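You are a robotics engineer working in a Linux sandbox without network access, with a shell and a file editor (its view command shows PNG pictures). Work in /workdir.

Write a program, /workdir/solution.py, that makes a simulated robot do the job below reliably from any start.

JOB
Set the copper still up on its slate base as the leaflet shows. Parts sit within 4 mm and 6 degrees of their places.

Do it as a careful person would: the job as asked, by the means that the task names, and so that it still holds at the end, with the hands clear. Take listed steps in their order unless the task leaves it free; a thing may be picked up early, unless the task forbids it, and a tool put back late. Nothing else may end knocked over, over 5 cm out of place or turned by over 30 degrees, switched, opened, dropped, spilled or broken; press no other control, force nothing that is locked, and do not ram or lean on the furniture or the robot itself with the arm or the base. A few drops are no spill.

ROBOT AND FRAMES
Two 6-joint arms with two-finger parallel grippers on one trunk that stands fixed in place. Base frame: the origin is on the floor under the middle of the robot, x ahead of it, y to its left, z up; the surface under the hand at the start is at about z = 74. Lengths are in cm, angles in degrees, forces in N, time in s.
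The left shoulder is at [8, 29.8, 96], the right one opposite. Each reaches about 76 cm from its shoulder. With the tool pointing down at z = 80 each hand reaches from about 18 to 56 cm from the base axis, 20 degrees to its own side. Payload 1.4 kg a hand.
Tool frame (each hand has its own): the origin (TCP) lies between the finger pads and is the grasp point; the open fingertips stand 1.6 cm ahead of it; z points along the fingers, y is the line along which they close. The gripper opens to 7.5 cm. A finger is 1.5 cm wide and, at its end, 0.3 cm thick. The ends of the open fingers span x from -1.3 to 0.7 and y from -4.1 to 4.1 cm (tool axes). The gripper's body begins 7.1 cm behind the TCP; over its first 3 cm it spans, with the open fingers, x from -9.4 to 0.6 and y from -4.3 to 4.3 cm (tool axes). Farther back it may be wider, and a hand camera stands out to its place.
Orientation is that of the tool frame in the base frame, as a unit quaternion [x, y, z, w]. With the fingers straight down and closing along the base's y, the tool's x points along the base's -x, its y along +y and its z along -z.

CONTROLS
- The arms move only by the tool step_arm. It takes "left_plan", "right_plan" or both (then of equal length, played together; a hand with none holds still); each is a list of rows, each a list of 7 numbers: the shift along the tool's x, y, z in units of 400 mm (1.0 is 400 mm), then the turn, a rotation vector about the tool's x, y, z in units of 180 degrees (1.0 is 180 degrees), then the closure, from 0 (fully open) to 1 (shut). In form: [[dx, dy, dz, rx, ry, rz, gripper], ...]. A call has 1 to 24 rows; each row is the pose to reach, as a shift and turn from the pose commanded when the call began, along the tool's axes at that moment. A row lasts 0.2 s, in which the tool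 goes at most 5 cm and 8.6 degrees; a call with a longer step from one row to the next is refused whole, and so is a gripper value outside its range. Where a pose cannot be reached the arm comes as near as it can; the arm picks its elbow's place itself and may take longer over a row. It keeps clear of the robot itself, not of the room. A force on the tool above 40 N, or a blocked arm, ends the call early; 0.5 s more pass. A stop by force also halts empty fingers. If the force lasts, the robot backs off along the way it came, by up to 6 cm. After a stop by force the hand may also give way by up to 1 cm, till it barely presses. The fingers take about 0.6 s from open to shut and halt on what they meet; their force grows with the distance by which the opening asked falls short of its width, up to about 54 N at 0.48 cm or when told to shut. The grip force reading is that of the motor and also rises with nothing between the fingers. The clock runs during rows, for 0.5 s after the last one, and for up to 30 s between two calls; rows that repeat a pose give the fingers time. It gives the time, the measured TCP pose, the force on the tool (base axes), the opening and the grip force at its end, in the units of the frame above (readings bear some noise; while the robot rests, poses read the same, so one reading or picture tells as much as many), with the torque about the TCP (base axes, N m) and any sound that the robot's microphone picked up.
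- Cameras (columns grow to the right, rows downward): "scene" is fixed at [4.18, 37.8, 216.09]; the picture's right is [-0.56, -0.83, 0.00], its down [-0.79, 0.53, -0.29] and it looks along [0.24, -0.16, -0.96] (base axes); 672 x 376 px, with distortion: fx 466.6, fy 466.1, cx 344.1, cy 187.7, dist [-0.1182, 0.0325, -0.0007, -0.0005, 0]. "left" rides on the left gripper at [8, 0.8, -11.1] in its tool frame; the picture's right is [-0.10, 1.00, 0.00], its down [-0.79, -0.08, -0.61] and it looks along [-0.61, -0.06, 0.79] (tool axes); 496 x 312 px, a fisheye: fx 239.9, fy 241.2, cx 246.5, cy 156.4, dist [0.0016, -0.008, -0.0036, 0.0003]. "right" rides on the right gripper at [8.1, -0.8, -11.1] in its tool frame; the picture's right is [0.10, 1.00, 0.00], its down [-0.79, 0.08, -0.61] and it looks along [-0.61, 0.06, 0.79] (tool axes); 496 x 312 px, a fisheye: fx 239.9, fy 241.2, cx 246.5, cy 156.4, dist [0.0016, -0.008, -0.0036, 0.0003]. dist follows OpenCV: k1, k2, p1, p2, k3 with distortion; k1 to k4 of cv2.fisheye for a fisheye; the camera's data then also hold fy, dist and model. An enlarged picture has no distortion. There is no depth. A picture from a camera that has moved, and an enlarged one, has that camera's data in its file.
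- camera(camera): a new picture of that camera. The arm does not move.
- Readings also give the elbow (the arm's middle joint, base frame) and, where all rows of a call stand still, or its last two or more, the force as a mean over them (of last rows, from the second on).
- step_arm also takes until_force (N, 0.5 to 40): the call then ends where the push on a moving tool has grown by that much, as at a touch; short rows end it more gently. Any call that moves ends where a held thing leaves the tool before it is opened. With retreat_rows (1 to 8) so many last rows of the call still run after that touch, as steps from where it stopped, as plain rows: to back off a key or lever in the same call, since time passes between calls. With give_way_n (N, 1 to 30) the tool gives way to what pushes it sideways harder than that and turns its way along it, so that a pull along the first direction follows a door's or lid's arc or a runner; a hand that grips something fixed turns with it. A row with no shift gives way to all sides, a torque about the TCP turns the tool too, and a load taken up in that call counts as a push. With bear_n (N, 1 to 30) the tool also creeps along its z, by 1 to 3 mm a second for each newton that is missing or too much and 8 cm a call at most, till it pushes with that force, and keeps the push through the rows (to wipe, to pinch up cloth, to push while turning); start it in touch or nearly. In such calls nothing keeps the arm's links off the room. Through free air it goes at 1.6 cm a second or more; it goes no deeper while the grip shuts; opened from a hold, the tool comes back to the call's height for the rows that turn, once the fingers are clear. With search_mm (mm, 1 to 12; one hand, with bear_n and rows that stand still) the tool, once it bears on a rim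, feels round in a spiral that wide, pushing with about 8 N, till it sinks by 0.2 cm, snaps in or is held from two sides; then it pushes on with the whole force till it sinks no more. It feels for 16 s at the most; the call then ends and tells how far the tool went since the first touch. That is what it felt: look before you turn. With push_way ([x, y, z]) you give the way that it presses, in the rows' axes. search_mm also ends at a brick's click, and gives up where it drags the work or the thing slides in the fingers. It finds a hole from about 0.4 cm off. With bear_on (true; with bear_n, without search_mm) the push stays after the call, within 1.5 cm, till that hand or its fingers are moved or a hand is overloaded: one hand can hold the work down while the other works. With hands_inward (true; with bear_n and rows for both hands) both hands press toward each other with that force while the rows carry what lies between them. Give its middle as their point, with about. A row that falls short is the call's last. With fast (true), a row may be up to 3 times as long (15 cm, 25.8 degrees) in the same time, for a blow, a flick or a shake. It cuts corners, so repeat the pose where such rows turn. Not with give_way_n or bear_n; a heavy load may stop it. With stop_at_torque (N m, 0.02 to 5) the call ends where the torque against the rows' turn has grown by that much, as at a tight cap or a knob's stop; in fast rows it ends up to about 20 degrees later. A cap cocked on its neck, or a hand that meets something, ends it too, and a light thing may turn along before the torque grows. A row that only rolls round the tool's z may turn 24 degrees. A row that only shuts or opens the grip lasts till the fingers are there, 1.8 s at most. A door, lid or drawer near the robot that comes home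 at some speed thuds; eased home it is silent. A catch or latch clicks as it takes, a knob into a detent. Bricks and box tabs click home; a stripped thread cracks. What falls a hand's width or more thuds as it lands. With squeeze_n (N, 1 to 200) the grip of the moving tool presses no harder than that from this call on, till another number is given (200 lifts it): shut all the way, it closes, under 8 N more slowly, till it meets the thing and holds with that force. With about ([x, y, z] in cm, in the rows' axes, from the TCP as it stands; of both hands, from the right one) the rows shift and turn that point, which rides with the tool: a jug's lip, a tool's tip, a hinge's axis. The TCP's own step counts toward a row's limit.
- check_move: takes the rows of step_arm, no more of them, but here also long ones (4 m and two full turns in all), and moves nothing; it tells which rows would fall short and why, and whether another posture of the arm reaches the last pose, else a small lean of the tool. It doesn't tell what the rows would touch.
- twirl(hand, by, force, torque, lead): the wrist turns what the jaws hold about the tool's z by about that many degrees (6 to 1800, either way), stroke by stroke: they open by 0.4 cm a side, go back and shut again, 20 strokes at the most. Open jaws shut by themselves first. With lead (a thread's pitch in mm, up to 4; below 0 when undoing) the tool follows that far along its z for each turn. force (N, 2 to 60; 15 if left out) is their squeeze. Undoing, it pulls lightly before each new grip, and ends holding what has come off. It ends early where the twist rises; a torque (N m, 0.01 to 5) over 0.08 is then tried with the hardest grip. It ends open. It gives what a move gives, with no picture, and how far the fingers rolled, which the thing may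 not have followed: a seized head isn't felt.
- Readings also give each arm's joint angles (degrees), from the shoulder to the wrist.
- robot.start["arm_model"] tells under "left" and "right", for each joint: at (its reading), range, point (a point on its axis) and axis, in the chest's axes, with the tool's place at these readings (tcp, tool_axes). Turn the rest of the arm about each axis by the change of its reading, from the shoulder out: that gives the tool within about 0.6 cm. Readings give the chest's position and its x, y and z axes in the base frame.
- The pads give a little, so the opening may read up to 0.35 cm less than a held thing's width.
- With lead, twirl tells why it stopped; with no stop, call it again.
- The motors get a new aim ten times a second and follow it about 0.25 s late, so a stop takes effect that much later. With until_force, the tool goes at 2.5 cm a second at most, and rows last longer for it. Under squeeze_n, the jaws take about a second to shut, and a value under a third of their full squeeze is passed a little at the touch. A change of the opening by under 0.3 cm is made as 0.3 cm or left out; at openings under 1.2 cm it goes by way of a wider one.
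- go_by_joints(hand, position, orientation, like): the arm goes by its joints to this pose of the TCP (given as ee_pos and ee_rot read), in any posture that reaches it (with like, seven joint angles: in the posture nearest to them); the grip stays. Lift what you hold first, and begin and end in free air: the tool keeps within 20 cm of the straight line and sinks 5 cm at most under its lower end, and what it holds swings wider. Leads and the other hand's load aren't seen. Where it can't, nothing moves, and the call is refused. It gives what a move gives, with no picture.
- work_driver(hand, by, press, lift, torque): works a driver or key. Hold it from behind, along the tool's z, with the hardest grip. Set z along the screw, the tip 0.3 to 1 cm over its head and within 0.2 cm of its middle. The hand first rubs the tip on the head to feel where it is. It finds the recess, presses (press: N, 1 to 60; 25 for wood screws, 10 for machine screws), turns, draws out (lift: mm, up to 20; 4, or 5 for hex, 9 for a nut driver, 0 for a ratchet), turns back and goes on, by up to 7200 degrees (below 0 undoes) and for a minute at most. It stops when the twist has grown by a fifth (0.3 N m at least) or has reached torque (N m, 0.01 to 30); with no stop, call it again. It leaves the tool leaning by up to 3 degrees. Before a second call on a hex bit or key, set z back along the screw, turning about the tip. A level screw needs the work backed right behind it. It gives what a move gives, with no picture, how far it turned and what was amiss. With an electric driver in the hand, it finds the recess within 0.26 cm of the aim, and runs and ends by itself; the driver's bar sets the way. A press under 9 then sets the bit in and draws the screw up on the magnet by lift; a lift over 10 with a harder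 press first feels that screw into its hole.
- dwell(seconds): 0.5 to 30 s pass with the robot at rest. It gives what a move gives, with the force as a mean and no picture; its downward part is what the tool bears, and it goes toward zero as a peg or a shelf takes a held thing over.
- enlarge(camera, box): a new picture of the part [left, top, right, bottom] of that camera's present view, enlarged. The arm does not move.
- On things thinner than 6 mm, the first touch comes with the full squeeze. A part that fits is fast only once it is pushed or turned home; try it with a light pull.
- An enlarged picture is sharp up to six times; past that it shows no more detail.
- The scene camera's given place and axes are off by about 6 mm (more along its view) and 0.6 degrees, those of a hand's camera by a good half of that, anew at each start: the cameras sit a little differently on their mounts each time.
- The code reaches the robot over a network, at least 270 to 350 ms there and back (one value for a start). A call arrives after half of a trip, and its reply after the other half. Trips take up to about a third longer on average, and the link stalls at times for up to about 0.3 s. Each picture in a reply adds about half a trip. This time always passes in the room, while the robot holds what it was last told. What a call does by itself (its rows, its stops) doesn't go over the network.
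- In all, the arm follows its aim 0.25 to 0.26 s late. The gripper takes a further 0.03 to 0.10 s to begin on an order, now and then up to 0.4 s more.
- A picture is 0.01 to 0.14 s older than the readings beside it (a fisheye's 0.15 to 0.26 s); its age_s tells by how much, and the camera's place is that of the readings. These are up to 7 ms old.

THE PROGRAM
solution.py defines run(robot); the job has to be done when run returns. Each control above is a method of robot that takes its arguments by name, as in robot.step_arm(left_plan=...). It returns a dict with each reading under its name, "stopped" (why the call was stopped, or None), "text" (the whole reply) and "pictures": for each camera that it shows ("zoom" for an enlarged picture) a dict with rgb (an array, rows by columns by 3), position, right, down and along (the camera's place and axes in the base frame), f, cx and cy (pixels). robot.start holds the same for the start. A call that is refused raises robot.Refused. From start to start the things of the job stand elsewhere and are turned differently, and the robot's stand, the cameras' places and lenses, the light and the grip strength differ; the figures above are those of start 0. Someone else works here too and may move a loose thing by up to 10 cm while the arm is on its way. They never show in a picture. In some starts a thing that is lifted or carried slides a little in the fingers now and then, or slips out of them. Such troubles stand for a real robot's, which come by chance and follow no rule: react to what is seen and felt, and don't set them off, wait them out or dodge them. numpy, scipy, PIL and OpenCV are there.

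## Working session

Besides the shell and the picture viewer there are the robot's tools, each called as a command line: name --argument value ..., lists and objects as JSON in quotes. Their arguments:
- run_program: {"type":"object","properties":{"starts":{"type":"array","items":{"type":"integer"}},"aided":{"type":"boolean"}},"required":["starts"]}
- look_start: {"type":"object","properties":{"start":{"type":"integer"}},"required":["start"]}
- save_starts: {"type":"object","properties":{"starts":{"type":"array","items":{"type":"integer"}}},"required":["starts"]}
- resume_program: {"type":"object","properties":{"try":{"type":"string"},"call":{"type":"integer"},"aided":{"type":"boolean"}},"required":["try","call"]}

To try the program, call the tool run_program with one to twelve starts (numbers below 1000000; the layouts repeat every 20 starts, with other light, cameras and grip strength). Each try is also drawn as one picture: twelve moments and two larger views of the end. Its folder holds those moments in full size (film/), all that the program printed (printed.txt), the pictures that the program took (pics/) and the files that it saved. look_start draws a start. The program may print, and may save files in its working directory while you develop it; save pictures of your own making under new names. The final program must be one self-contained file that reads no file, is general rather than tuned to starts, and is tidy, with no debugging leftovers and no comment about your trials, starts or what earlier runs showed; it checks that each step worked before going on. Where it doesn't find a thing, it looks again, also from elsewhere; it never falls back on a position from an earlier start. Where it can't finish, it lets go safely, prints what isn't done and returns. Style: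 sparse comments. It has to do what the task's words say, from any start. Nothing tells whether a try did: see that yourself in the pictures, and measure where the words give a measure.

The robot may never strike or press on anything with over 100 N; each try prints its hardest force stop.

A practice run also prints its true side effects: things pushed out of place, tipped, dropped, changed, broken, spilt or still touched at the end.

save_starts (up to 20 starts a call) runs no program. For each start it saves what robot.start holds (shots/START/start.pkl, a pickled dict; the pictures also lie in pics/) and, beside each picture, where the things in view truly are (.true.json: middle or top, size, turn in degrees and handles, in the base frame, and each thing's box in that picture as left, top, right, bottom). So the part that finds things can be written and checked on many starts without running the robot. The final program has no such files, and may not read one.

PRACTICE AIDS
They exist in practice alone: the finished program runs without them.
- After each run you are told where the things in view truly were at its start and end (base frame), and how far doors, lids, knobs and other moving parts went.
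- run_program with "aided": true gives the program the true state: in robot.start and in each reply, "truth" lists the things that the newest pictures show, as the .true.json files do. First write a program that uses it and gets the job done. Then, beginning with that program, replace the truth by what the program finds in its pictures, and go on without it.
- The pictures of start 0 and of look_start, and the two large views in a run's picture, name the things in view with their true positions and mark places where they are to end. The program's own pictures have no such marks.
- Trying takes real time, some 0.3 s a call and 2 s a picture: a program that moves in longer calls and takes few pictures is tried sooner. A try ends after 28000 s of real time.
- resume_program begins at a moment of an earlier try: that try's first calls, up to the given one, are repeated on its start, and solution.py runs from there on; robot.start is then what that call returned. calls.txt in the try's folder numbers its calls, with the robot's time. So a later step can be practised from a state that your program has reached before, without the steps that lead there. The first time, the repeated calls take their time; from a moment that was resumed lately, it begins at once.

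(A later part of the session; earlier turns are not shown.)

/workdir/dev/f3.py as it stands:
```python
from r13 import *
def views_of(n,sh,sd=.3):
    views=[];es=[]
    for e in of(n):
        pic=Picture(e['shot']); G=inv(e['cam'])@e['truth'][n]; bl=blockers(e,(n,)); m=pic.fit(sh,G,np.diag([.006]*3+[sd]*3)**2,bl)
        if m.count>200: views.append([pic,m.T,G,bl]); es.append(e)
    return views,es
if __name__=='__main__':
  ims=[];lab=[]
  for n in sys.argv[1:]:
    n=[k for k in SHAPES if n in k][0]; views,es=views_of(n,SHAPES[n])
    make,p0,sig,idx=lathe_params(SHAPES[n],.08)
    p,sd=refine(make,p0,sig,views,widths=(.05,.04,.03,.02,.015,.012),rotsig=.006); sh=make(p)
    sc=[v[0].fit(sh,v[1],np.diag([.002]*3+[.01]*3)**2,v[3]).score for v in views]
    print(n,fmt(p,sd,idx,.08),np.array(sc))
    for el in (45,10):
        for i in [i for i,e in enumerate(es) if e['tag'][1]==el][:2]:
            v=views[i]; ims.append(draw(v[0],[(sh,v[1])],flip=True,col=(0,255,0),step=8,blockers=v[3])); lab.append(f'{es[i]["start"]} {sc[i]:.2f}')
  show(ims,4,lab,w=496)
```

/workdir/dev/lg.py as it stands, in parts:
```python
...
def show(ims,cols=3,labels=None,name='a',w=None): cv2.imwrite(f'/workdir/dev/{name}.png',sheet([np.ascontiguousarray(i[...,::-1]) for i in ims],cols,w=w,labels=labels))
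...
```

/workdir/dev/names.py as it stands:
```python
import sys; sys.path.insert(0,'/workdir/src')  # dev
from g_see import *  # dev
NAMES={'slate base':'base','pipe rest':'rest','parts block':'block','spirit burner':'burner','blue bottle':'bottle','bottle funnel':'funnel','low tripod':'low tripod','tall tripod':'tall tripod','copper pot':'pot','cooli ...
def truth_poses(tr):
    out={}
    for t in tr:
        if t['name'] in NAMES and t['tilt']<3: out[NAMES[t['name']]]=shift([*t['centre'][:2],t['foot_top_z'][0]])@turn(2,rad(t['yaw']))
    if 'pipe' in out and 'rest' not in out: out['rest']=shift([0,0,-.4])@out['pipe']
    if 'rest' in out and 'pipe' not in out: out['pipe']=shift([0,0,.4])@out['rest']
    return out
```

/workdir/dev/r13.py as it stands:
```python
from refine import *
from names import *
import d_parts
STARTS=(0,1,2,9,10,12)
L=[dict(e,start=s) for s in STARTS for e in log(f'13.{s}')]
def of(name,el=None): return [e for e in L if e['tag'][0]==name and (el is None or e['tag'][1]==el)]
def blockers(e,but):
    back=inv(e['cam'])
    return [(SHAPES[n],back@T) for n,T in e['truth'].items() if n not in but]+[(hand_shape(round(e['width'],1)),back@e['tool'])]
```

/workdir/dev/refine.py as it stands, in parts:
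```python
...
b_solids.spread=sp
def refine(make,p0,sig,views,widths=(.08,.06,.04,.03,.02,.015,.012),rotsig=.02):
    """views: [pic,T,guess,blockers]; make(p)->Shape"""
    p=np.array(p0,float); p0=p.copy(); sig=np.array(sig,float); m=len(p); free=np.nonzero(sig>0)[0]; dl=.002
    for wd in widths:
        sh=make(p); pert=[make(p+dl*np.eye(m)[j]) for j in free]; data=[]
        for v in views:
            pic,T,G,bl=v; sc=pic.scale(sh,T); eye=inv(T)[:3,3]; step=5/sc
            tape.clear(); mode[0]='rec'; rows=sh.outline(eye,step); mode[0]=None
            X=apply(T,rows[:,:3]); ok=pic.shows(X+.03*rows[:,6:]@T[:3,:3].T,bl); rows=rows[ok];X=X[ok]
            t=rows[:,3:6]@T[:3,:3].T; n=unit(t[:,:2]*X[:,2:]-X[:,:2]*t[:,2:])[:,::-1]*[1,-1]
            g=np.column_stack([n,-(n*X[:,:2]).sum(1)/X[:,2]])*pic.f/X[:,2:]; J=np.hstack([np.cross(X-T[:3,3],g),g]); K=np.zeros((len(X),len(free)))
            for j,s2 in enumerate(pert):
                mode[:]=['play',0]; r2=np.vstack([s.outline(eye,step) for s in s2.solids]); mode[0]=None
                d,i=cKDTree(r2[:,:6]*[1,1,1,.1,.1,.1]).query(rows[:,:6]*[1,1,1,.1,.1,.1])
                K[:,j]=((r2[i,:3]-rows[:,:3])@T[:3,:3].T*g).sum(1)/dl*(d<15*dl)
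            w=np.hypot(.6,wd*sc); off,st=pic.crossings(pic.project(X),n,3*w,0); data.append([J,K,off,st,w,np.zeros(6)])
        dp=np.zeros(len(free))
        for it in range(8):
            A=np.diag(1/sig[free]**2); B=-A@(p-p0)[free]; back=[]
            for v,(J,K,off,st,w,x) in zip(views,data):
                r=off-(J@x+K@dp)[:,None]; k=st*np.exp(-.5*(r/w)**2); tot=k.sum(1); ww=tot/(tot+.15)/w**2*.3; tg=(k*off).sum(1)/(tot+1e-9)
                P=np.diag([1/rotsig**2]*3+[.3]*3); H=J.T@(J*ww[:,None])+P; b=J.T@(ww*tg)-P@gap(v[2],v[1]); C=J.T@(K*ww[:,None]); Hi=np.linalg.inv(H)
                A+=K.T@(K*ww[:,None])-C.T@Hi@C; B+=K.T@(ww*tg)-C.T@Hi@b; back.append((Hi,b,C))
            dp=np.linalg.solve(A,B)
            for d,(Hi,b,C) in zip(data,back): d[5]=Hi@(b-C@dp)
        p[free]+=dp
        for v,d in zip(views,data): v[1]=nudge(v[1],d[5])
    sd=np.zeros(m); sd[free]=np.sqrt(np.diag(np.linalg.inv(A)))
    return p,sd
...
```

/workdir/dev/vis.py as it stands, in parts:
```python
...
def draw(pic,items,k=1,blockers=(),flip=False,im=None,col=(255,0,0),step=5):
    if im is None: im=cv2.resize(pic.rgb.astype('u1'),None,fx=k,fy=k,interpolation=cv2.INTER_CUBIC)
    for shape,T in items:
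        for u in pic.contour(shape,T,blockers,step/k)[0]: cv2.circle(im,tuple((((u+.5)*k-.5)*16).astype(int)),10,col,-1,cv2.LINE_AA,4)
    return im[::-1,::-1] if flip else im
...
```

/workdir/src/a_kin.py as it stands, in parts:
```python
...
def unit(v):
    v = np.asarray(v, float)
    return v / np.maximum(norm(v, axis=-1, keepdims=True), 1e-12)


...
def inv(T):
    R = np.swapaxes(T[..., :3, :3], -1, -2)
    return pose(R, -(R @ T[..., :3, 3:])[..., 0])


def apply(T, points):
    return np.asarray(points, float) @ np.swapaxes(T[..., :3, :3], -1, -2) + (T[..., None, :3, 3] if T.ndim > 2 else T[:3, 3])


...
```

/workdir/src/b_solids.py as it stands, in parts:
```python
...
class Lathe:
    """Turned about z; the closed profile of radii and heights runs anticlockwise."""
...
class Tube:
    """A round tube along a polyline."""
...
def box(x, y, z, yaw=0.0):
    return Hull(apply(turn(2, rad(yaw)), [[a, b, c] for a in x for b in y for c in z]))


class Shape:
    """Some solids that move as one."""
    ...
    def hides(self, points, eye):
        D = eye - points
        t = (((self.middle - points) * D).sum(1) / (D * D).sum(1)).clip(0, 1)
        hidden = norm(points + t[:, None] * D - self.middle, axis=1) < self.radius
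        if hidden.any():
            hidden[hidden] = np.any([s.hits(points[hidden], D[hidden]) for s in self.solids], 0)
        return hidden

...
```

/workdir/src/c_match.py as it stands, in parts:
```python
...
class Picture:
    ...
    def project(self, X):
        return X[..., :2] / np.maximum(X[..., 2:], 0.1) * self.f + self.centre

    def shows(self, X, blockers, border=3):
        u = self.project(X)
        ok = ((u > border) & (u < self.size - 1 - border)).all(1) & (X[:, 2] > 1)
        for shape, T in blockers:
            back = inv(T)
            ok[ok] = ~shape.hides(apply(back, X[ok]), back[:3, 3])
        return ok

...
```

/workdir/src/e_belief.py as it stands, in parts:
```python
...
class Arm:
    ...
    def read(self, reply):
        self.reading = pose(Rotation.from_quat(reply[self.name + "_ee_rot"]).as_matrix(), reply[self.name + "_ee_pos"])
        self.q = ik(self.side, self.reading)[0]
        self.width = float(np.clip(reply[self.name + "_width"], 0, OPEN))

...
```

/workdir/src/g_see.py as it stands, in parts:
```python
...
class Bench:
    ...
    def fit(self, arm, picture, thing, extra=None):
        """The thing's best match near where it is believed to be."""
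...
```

View /workdir/dev/a.png

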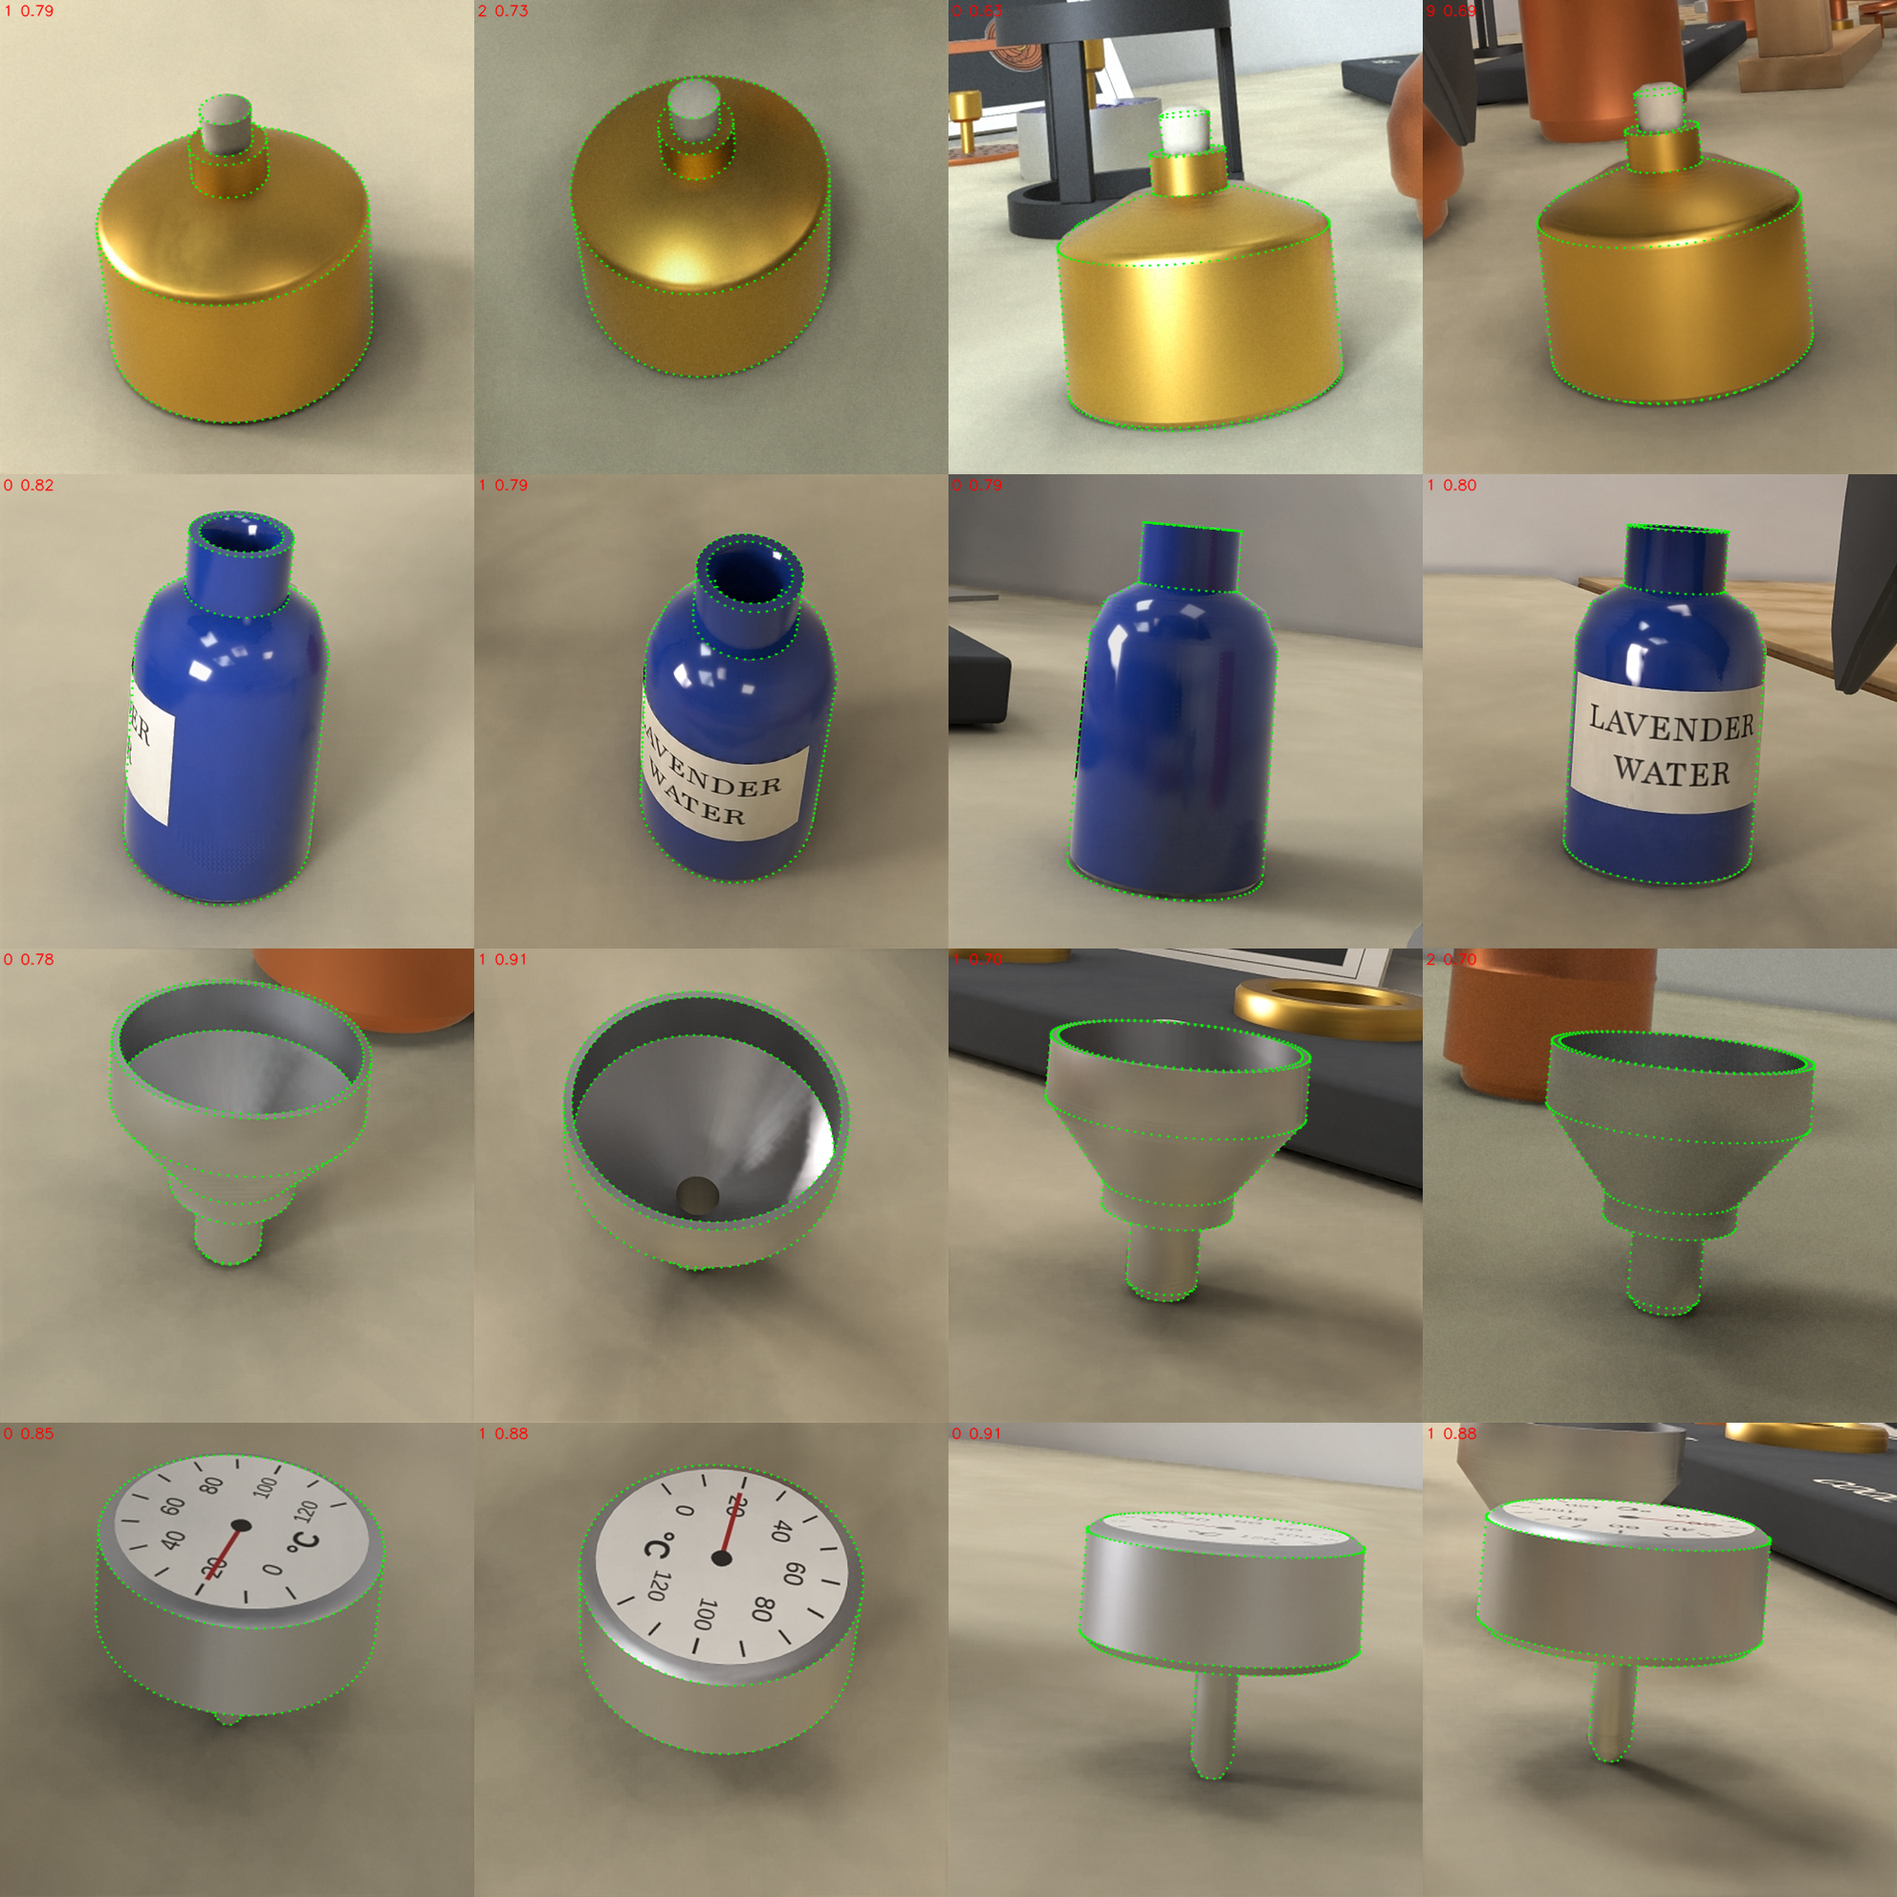

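```bash
cd /workdir/dev; sed -i 's/if e\[.tag.\]\[1\]==el\]\[:2\]/if e["tag"][1]==el][:1]/; s/show(ims,4,lab,w=496)/show(ims,4,lab,w=400)/' f3.py; rm -f a.png; time python3 f3.py pot bucket steam column basket dome low tall
```

```text
pot 0,0, 2.18,0, 2.22?,0.7, 3.16,0.7, 3.94,1.45, 4.29,2.53, 4.29,3.01, 3.95,4.14, 2.85,5.28, 2.85,6.49, 2.89,6.49, 2.89,6.71, 2.67,6.71, 2.67,5.28, 2.26,5.28, 2.26,1.02?, 0,1.02? [0.77 0.73 0.76 0.73 0.75 0.72 0.81 0.82 0.78 0.72 0.78]
bucket 0,0, 2.18,0, 2.25?,0.67, 2.81,0.67, 2.81,6.82, 2.86,6.82, 2.86,7.04, 2.64,7.04, 2.64,0.85, 0,0.85 [0.73 0.54 0.71 0.88 0.5  0.79 0.79 0.8  0.87 0.7 ]
steam plate 0,0, 2.4?,0, 2.45,-0, 2.45,0.25, 0,0.25 | 0,0.3?, 0.25,0.3?, 0.25,1.52, 0.54,1.52, 0.65,1.64, 0.65,2.59, 0.54,2.69, 0,2.69 [0.82 0.74 0.79 0.73 0.78 0.81 0.88 0.86 0.8  0.87]
column 2.17,0, 2.39,0, 2.58,0.79, 2.82,0.79, 2.82,5.63, 2.86,5.63, 2.86,5.85, 2.65,5.85, 2.65,1.75, 2.17,1.75 [0.7  0.77 0.77 0.71 0.77 0.75 0.82 0.69 0.76]
basket 0,0, 2.33,0, 2.45,0.19, 2.45,2.2, 2.34,2.2, 2.34,1.89, 0,1.89 | 0,2.2, 0.25,2.2, 0.25,3.33, 0.55,3.33, 0.65,3.46, 0.65,4.41, 0.55,4.52, 0,4.52 [0.77 0.76 0.87 0.8  0.74 0.7  0.89 0.82 0.87 0.76 0.88 0.78]
dome 0,0, 2.38,0, 2.65,0.8, 2.86,0.8, 2.95,1.64?, 2.95,2.14, 2.61,3.07, 1.82,3.87, 1.14?,4.33, 0.85,4.63, 0.85,5.8, 0.72,5.8, 0.55,5.54, 0.55,4.51, 0,4.51 [0.75 0.82 0.73 0.68 0.7  0.82 0.7  0.78 0.7  0.82 0.76]
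low tripod 2.71,0, 2.96,0, 2.96,0.8, 2.59,0.8, 2.59,0.06 | 2.34,4.49, 2.96,4.49, 2.96,5.38, 2.49,5.38, 2.34,5.23 [0.72 0.71 0.79 0.73 0.59 0.74 0.8  0.79 0.72 0.72 0.75]
tall tripod 2.73,0, 2.97,0, 2.97,0.8, 2.6,0.8, 2.6,0.08 | 2.34,8.91, 2.97,8.91, 2.97,9.81, 2.5,9.81, 2.34,9.66 [0.77 0.78 0.79 0.77 0.64 0.72 0.74 0.74 0.79 0.63 0.64]
real	0m14.978s
user	0m14.739s
sys	0m0.264s
```

View /workdir/dev/a.png

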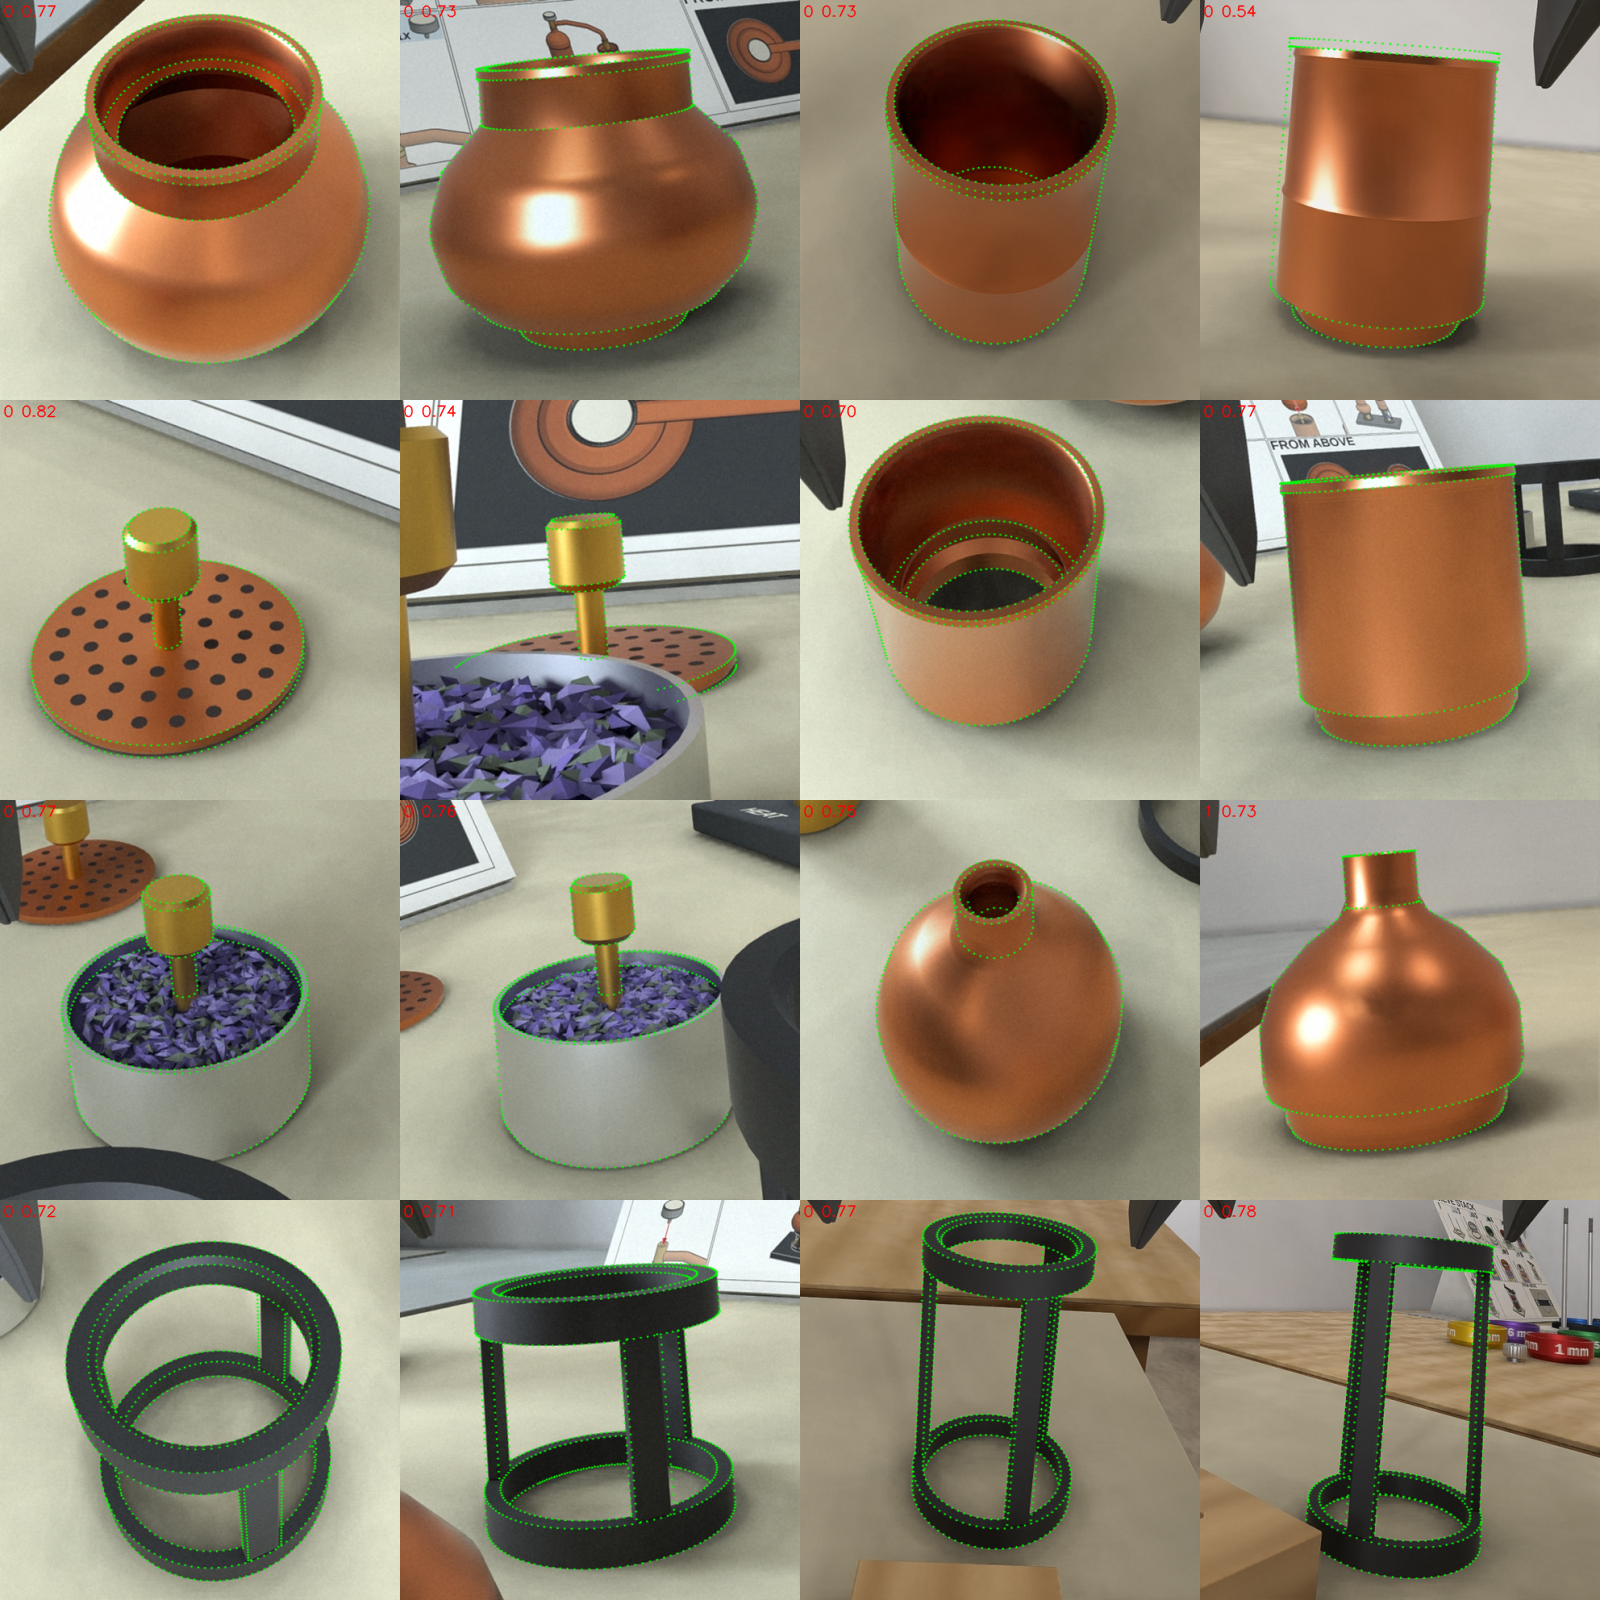

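```bash
cd /workdir/dev; cat > c1.py <<'E'
from r13 import *
def make(p):
    R,tr,z0,pitch,ph,turns,zs,ze, sr,dz0,dz1,dr, c0,c1,c2,cr,ci,r0=p[:18]
    t=np.linspace(0,1,80); a=ph+2*np.pi*turns*t; H=np.column_stack([R*np.cos(a),R*np.sin(a),z0+pitch*turns*t])
    return Shape(Lathe(0,0,.15,0,sr,.25,sr,dz0,dr,dz0,dr,dz1,0,dz1),Tube(H,tr),Lathe(0,c0,r0,c0,cr,c1,cr,c2,ci,c2,ci-.15,c2-.2,ci-.15,c2-1.2,0,c2-1.2))
p0=np.array([2.02,.33,2.6,.95,0,4.5,0,0,.3,1.8,2,1.2,7.3,8.1,9.8,.85,.7,.35])
if __name__=='__main__':
    es=[e for e in of('coil') if e['tag'][1]==10]; ims=[];lab=[]
    for e in es[:8]:
        pic=Picture(e['shot']); G=inv(e['cam'])@e['truth']['coil']; eye=inv(G)[:3,3]
        sh=make(p0); m=pic.fit(Shape(sh.solids[0],sh.solids[2]),G,np.diag([.003]*3+[.2]*3)**2)
        u=pic.project(apply(m.T,sh.middle)).astype(int)
        im=draw(pic,[(sh,m.T)],col=(0,255,0),step=9,k=1.5); x=int(np.clip(u[0]*1.5-200,0,344)); ims.append(im[:,x:x+400][::-1,::-1]); lab.append(f"{e['start']} az {np.degrees(np.arctan2(eye[1],eye[0])):.0f}")
    show(ims[:5],5,lab)
E
rm -f a.png; python3 c1.py
```

```text
(no output)
```

View /workdir/dev/a.png

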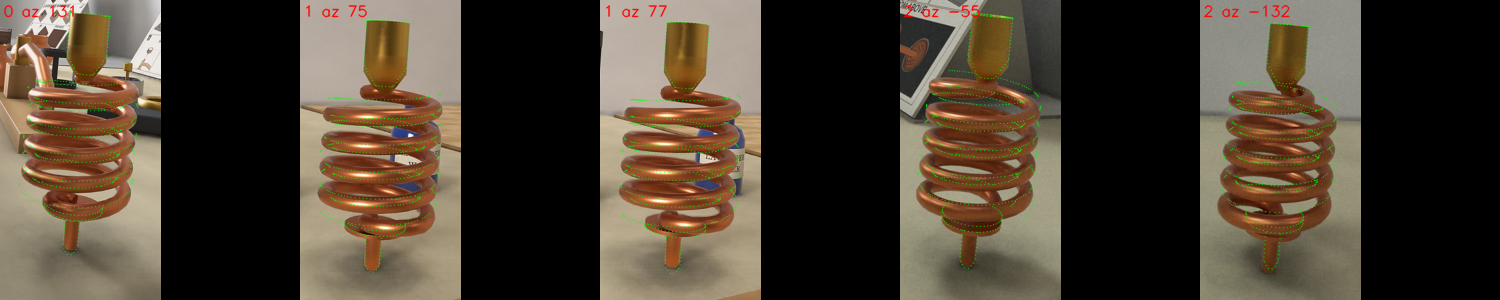

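```bash
cd /workdir/dev; cat > c1.py <<'E'
from r13 import *
def make(p):
    R,tr,z0,pitch,ph,turns,a0,a1, sr,dz0,dz1,dr, c0,c1,c2,cr,ci,r0,e0,e1=p
    t=np.linspace(0,turns,100); a=ph+2*np.pi*t; r=np.minimum(R,np.minimum(e0+(R-e0)*t/a0,e1+(R-e1)*(turns-t)/a1)); H=np.column_stack([r*np.cos(a),r*np.sin(a),z0+pitch*t])
    return Shape(Lathe(0,0,.15,0,sr,.25,sr,dz0,dr,dz0,dr,dz1,0,dz1),Tube(H,tr),Lathe(0,c0,r0,c0,cr,c1,cr,c2,ci,c2,ci-.15,c2-.2,ci-.15,c2-1.2,0,c2-1.2))
p0=np.array([2.02,.33,2.0,.95,0,5.5,.6,.6,.3,1.6,1.8,1.2,7.3,8.0,9.8,.85,.7,.35,.3,.3])
def sheet2(ims,lab): 
    rows=np.hstack([cv2.putText(np.ascontiguousarray(i),l,(5,15),0,.5,(255,0,0)) for i,l in zip(ims,lab)]); cv2.imwrite('/workdir/dev/a.png',rows[...,::-1])
if __name__=='__main__':
    es=of('coil'); views=[]
    for e in es:
        pic=Picture(e['shot']); G=inv(e['cam'])@e['truth']['coil']; sh=make(p0); bl=blockers(e,('coil',))
        m=pic.fit(Shape(sh.solids[0],sh.solids[2]),G,np.diag([.003]*3+[.2]*3)**2,bl); views.append([pic,m.T,G,bl])
    low=[v for v,e in zip(views,es) if e['tag'][1]==10]
    res=[]
    for ph in np.arange(0,6.28,.4):
      for pitch in (.9,.95,1,1.05):
        p=p0.copy(); p[4]=ph; p[3]=pitch; p[2]=4.6-pitch*2.75; sh=make(p)
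        res.append((np.mean([v[0].fit(sh,v[1],np.diag([.002]*3+[.03]*3)**2,v[3]).score for v in low[:5]]),ph,pitch))
    print(np.array(sorted(res)[-4:])); _,ph,pitch=max(res); p=p0.copy(); p[4]=ph; p[3]=pitch; p[2]=4.6-pitch*2.75
    sig=np.r_[.02,.05,.2,.05,.5,.3,.3,.3,.05,.2,.2,.1,.2,.2,.03,.05,.05,.1,.3,.3]
    p,sd=refine(make,p,sig,views,widths=(.15,.12,.1,.08,.06,.04,.03,.02,.015),rotsig=.006); print(p,sd,sep='\n'); sh=make(p); ims=[];lab=[]
    print(np.array([v[0].fit(sh,v[1],np.diag([.002]*3+[.01]*3)**2,v[3]).score for v in views]))
    for v in low[:6:1]:
        u=v[0].project(apply(v[1],sh.middle)).astype(int); eye=inv(v[1])[:3,3]
        im=draw(v[0],[(sh,v[1])],col=(0,255,0),step=9,k=1.25); x=int(np.clip(u[0]*1.25-150,0,320)); ims.append(im[:,x:x+300][::-1,::-1]); lab.append(f"az {np.degrees(np.arctan2(eye[1],eye[0])):.0f}")
    sheet2(ims,lab)
E
rm -f a.png; time python3 c1.py
```

```text
[[0.43 5.6  1.  ]
 [0.43 5.2  1.  ]
 [0.46 5.2  1.05]
 [0.47 5.6  1.05]]
[ 2.05  0.29  1.81  1.03  5.54  5.5   0.47  0.76  0.29  1.78  1.78  1.19  6.8   7.8   9.79  0.84  0.71  0.14 -0.69 -0.07]
[0.01 0.   0.01 0.   0.   0.   0.   0.   0.   0.01 0.01 0.   0.02 0.02 0.02 0.   0.   0.01 0.02 0.01]
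[0.64 0.64 0.7  0.7  0.7  0.63 0.7  0.79 0.77 0.78 0.78 0.68 0.61 0.7  0.68 0.71 0.75 0.63 0.61 0.62 0.67 0.68 0.74 0.72 0.74 0.76 0.6  0.3  0.1  0.68 0.67]
real	0m17.169s
user	0m16.565s
sys	0m0.564s
```

View /workdir/dev/a.png

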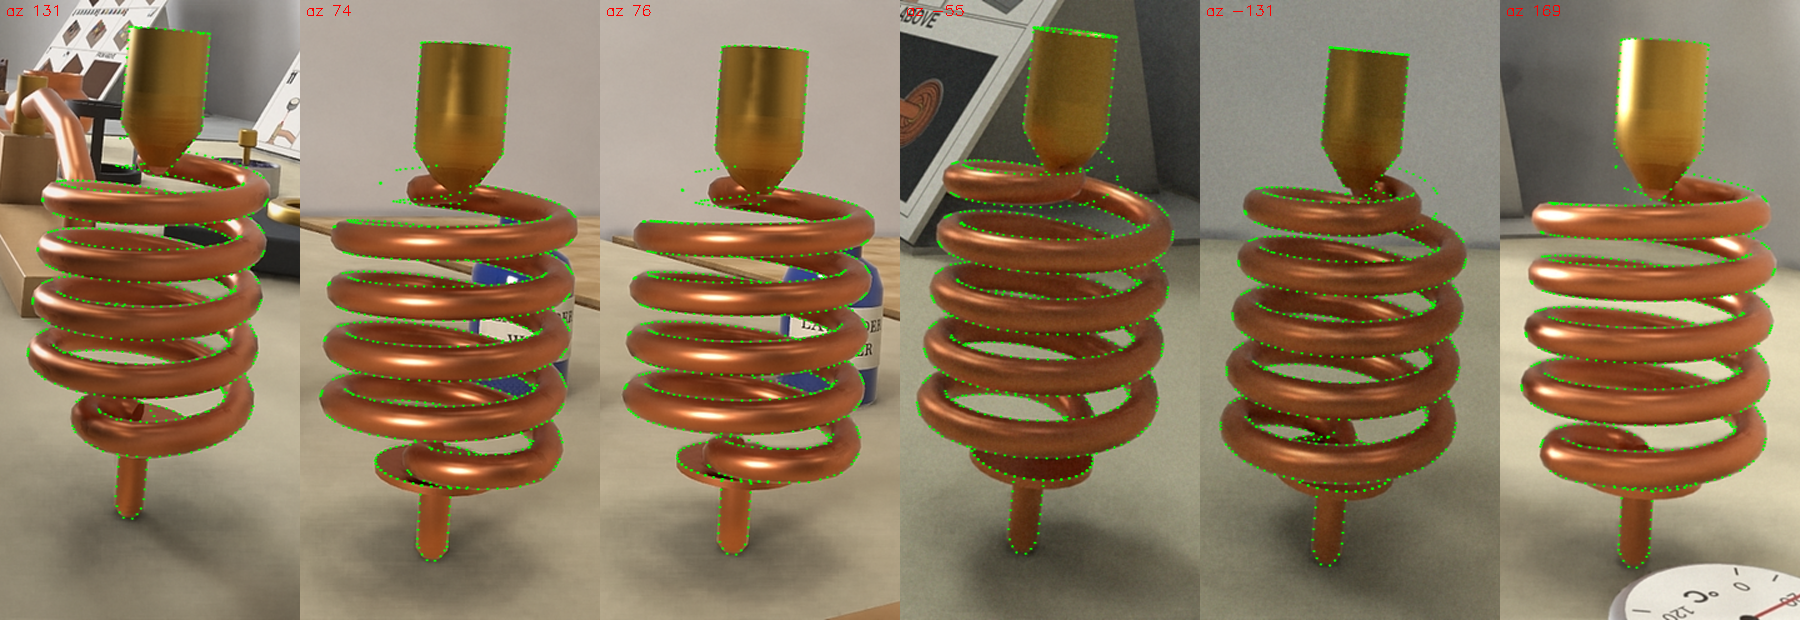

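```bash
cd /workdir/dev; python3 - <<'E'
s=open('c1.py').read()
a=s.index("    res=[]"); b=s.index("    sig=")
s=s[:a]+"    p=np.array([2.05,.29,1.93,1.03,0,5,.35,.35,.29,1.6,1.78,1.19,7.0,7.8,9.8,.85,.7,.3,0,0])\n"+s[b:]
s=s.replace("sig=np.r_[.02,.05,.2,.05,.5,.3,.3,.3,.05,.2,.2,.1,.2,.2,.03,.05,.05,.1,.3,.3]","sig=np.r_[.02,.05,.2,.05,.1,.1,.1,.1,.05,.03,.03,.1,.05,.2,.03,.05,.05,.1,0,0]").replace("(.15,.12,.1,.08,.06,","(.08,.06,").replace("low[:6:1]","low[2:6]")
open('c1.py','w').write(s)
E
rm -f a.png; time python3 c1.py
```

```text
[2.05 0.29 1.93 1.03 0.03 4.99 0.34 0.34 0.29 1.62 1.78 1.18 7.   7.8  9.79 0.84 0.71 0.29 0.   0.  ]
[0.01 0.   0.01 0.   0.   0.   0.   0.   0.   0.01 0.01 0.   0.02 0.02 0.02 0.   0.   0.01 0.   0.  ]
[0.72 0.7  0.76 0.77 0.74 0.63 0.72 0.83 0.8  0.82 0.83 0.73 0.66 0.76 0.75 0.73 0.8  0.66 0.65 0.64 0.7  0.71 0.77 0.76 0.76 0.8  0.62 0.32 0.1  0.71 0.71]
real	0m6.964s
user	0m6.791s
sys	0m0.209s
```

View /workdir/dev/a.png

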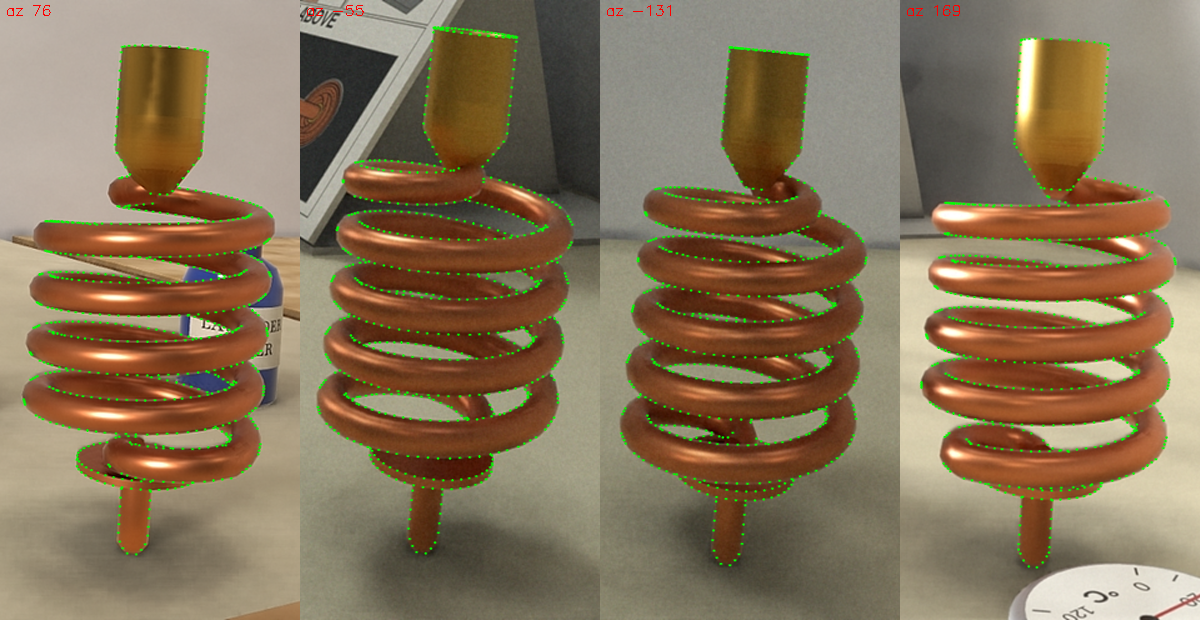

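```bash
cd /workdir/dev; cat > b2.py <<'E'
from r13 import *
def make(p):
    X,Y,zb,zt,bev, ro,rt,rc,ri1,ri2,ic,zr=p
    def ring(r,x): return Lathe(r,zt,ro,zt,ro,zr-rc,rt,zr,r+ic,zr,r,zr-ic,at=(x,0,0))
    return Shape(box((-X,X),(-Y,Y),(zb,zt)),ring(ri1,-6.5),ring(ri2,6.5))
p=np.array([13,6,.1,1.7,0,2.48,2.33,.2,1.9,1.7,.18,2.5]); sh=make(p); views=[]; es=of('base')
for e in es:
    pic=Picture(e['shot']); G=inv(e['cam'])@e['truth']['base']; bl=blockers(e,('base',)); m=pic.fit(sh,G,np.diag([.006]*3+[.3]*3)**2,bl); views.append([pic,m.T,G,bl])
sig=np.array([.05,.05,.2,.1,0,.05,.05,.05,.05,.05,.05,0])
p,sd=refine(make,p,sig,views,widths=(.1,.08,.06,.04,.03,.02,.015),rotsig=.006); print(p,sd,sep='\n'); sh=make(p)
sc=np.array([v[0].fit(sh,v[1],np.diag([.002]*3+[.01]*3)**2,v[3]).score for v in views]); print(sc)
ix=[i for i,e in enumerate(es) if e['tag'][1]==10][::4][:3]+[i for i,e in enumerate(es) if e['tag'][1]==45][::7][:3]
show([draw(views[i][0],[(sh,views[i][1])],flip=True,col=(0,255,0),step=9,k=1.2,blockers=views[i][3]) for i in ix],3,[f'{sc[i]:.2f}' for i in ix],w=595)
E
rm -f a.png; time python3 b2.py
```

```text
[12.95  5.95  0.33  1.85  0.    2.4   2.45  0.15  1.86  1.66  0.03  2.5 ]
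[0.   0.   0.   0.   0.   0.01 0.   0.04 0.   0.   0.   0.  ]
[0.8  0.73 0.84 0.71 0.58 0.57 0.87 0.84 0.8  0.87 0.62 0.66 0.76 0.82 0.76 0.71 0.55 0.51 0.82 0.84 0.78 0.74 0.51 0.58 0.81 0.81 0.72 0.77 0.49 0.62 0.82 0.85 0.78 0.76 0.58 0.55 0.82 0.81 0.77
 0.82 0.59 0.58 0.84 0.83 0.67 0.67 0.57 0.74 0.77 0.72 0.75 0.56 0.53 0.78 0.77 0.7  0.73 0.59 0.63 0.85 0.86 0.81 0.75 0.64 0.56 0.79 0.79 0.78 0.77 0.72 0.44]
real	0m10.468s
user	0m10.011s
sys	0m0.501s
```

View /workdir/dev/a.png

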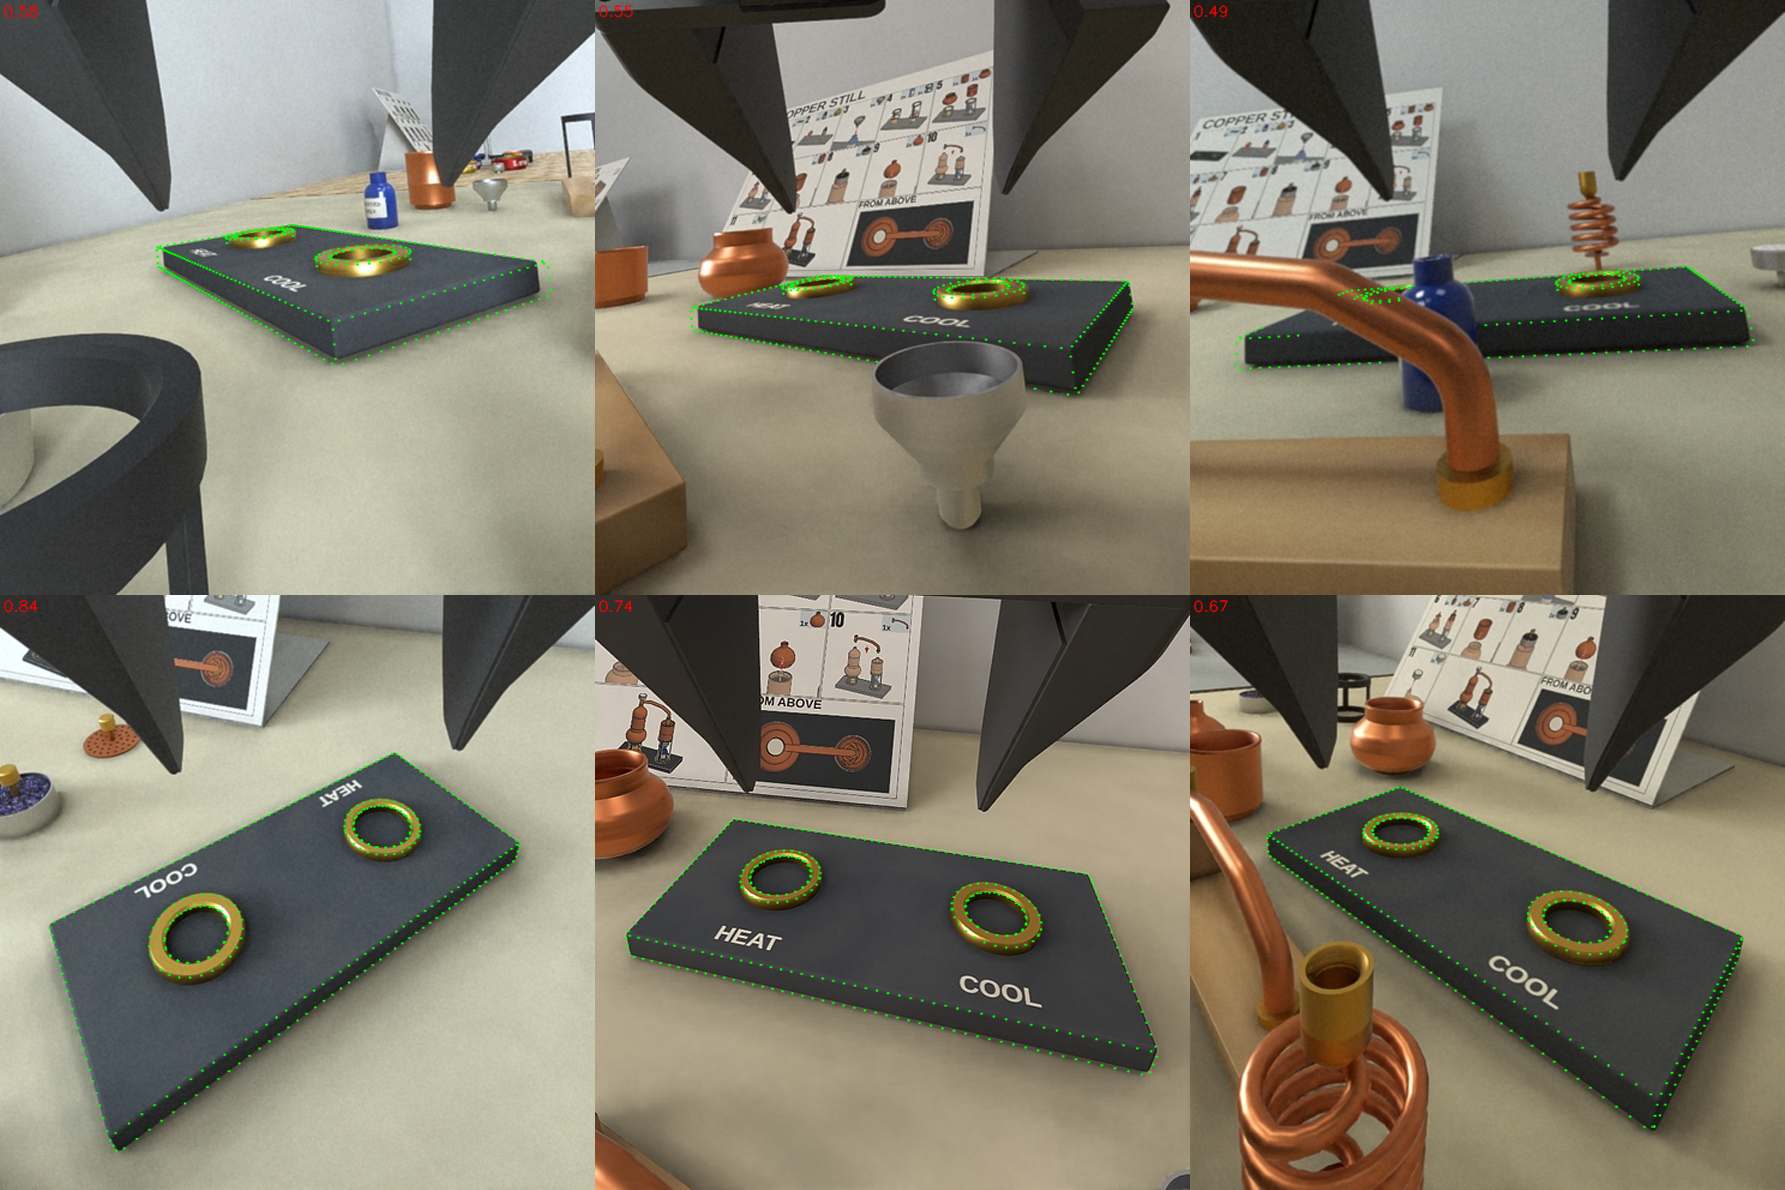

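```bash
cd /workdir/dev; python3 - <<'E'
s=open('../src/b_solids.py').read()
s=s.replace("""        D = eye - points
        t = (((self.middle""","""        points = points + 0.1 * unit(eye - points)
        D = eye - points
        t = (((self.middle""")
open('../src/b_solids.py','w').write(s)
E
cat > b3.py <<'E'
from r13 import *
es=[e for e in of('base') if e['tag'][1]==10]; ims=[]
cand=[]
for e in of('base')+of('pipe')+of('burner')+of('bottle')+of('funnel'):
    G=inv(e['cam'])@e['truth']['base']; pic=Picture(e['shot']); eye=inv(G)[:3,3]
    for c in ([13,6,1],[13,-6,1],[-13,6,1],[-13,-6,1],[6.5,0,2.1],[-6.5,0,2.1]):
        X=apply(G,[c]); 
        if eye[2]<8 and pic.shows(X,blockers(e,('base',)),45)[0]: cand.append((pic.f/X[0,2],c[1]!=0,e,pic.project(X)[0]))
for kind in (True,False):
  for s,_,e,u in sorted([c for c in cand if c[1]==kind],key=lambda c:-c[0])[:4]:
    k=400/(s*(4.5 if kind else 6.5)); M=np.array([[-k,0,200+k*u[0]],[0,-k,130+k*u[1]]]); im=cv2.warpAffine(e['shot']['rgb'],M,(400,260),flags=cv2.INTER_CUBIC); ims.append((255*(im/255.)**.6).astype('u1')); print(round(s))
cv2.imwrite('a.png',np.vstack([np.hstack(ims[:4]),np.hstack(ims[4:8])])[...,::-1])
E
rm -f a.png; python3 b3.py | xargs
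```

```text
42 26 25 24 41 16 16 16
```

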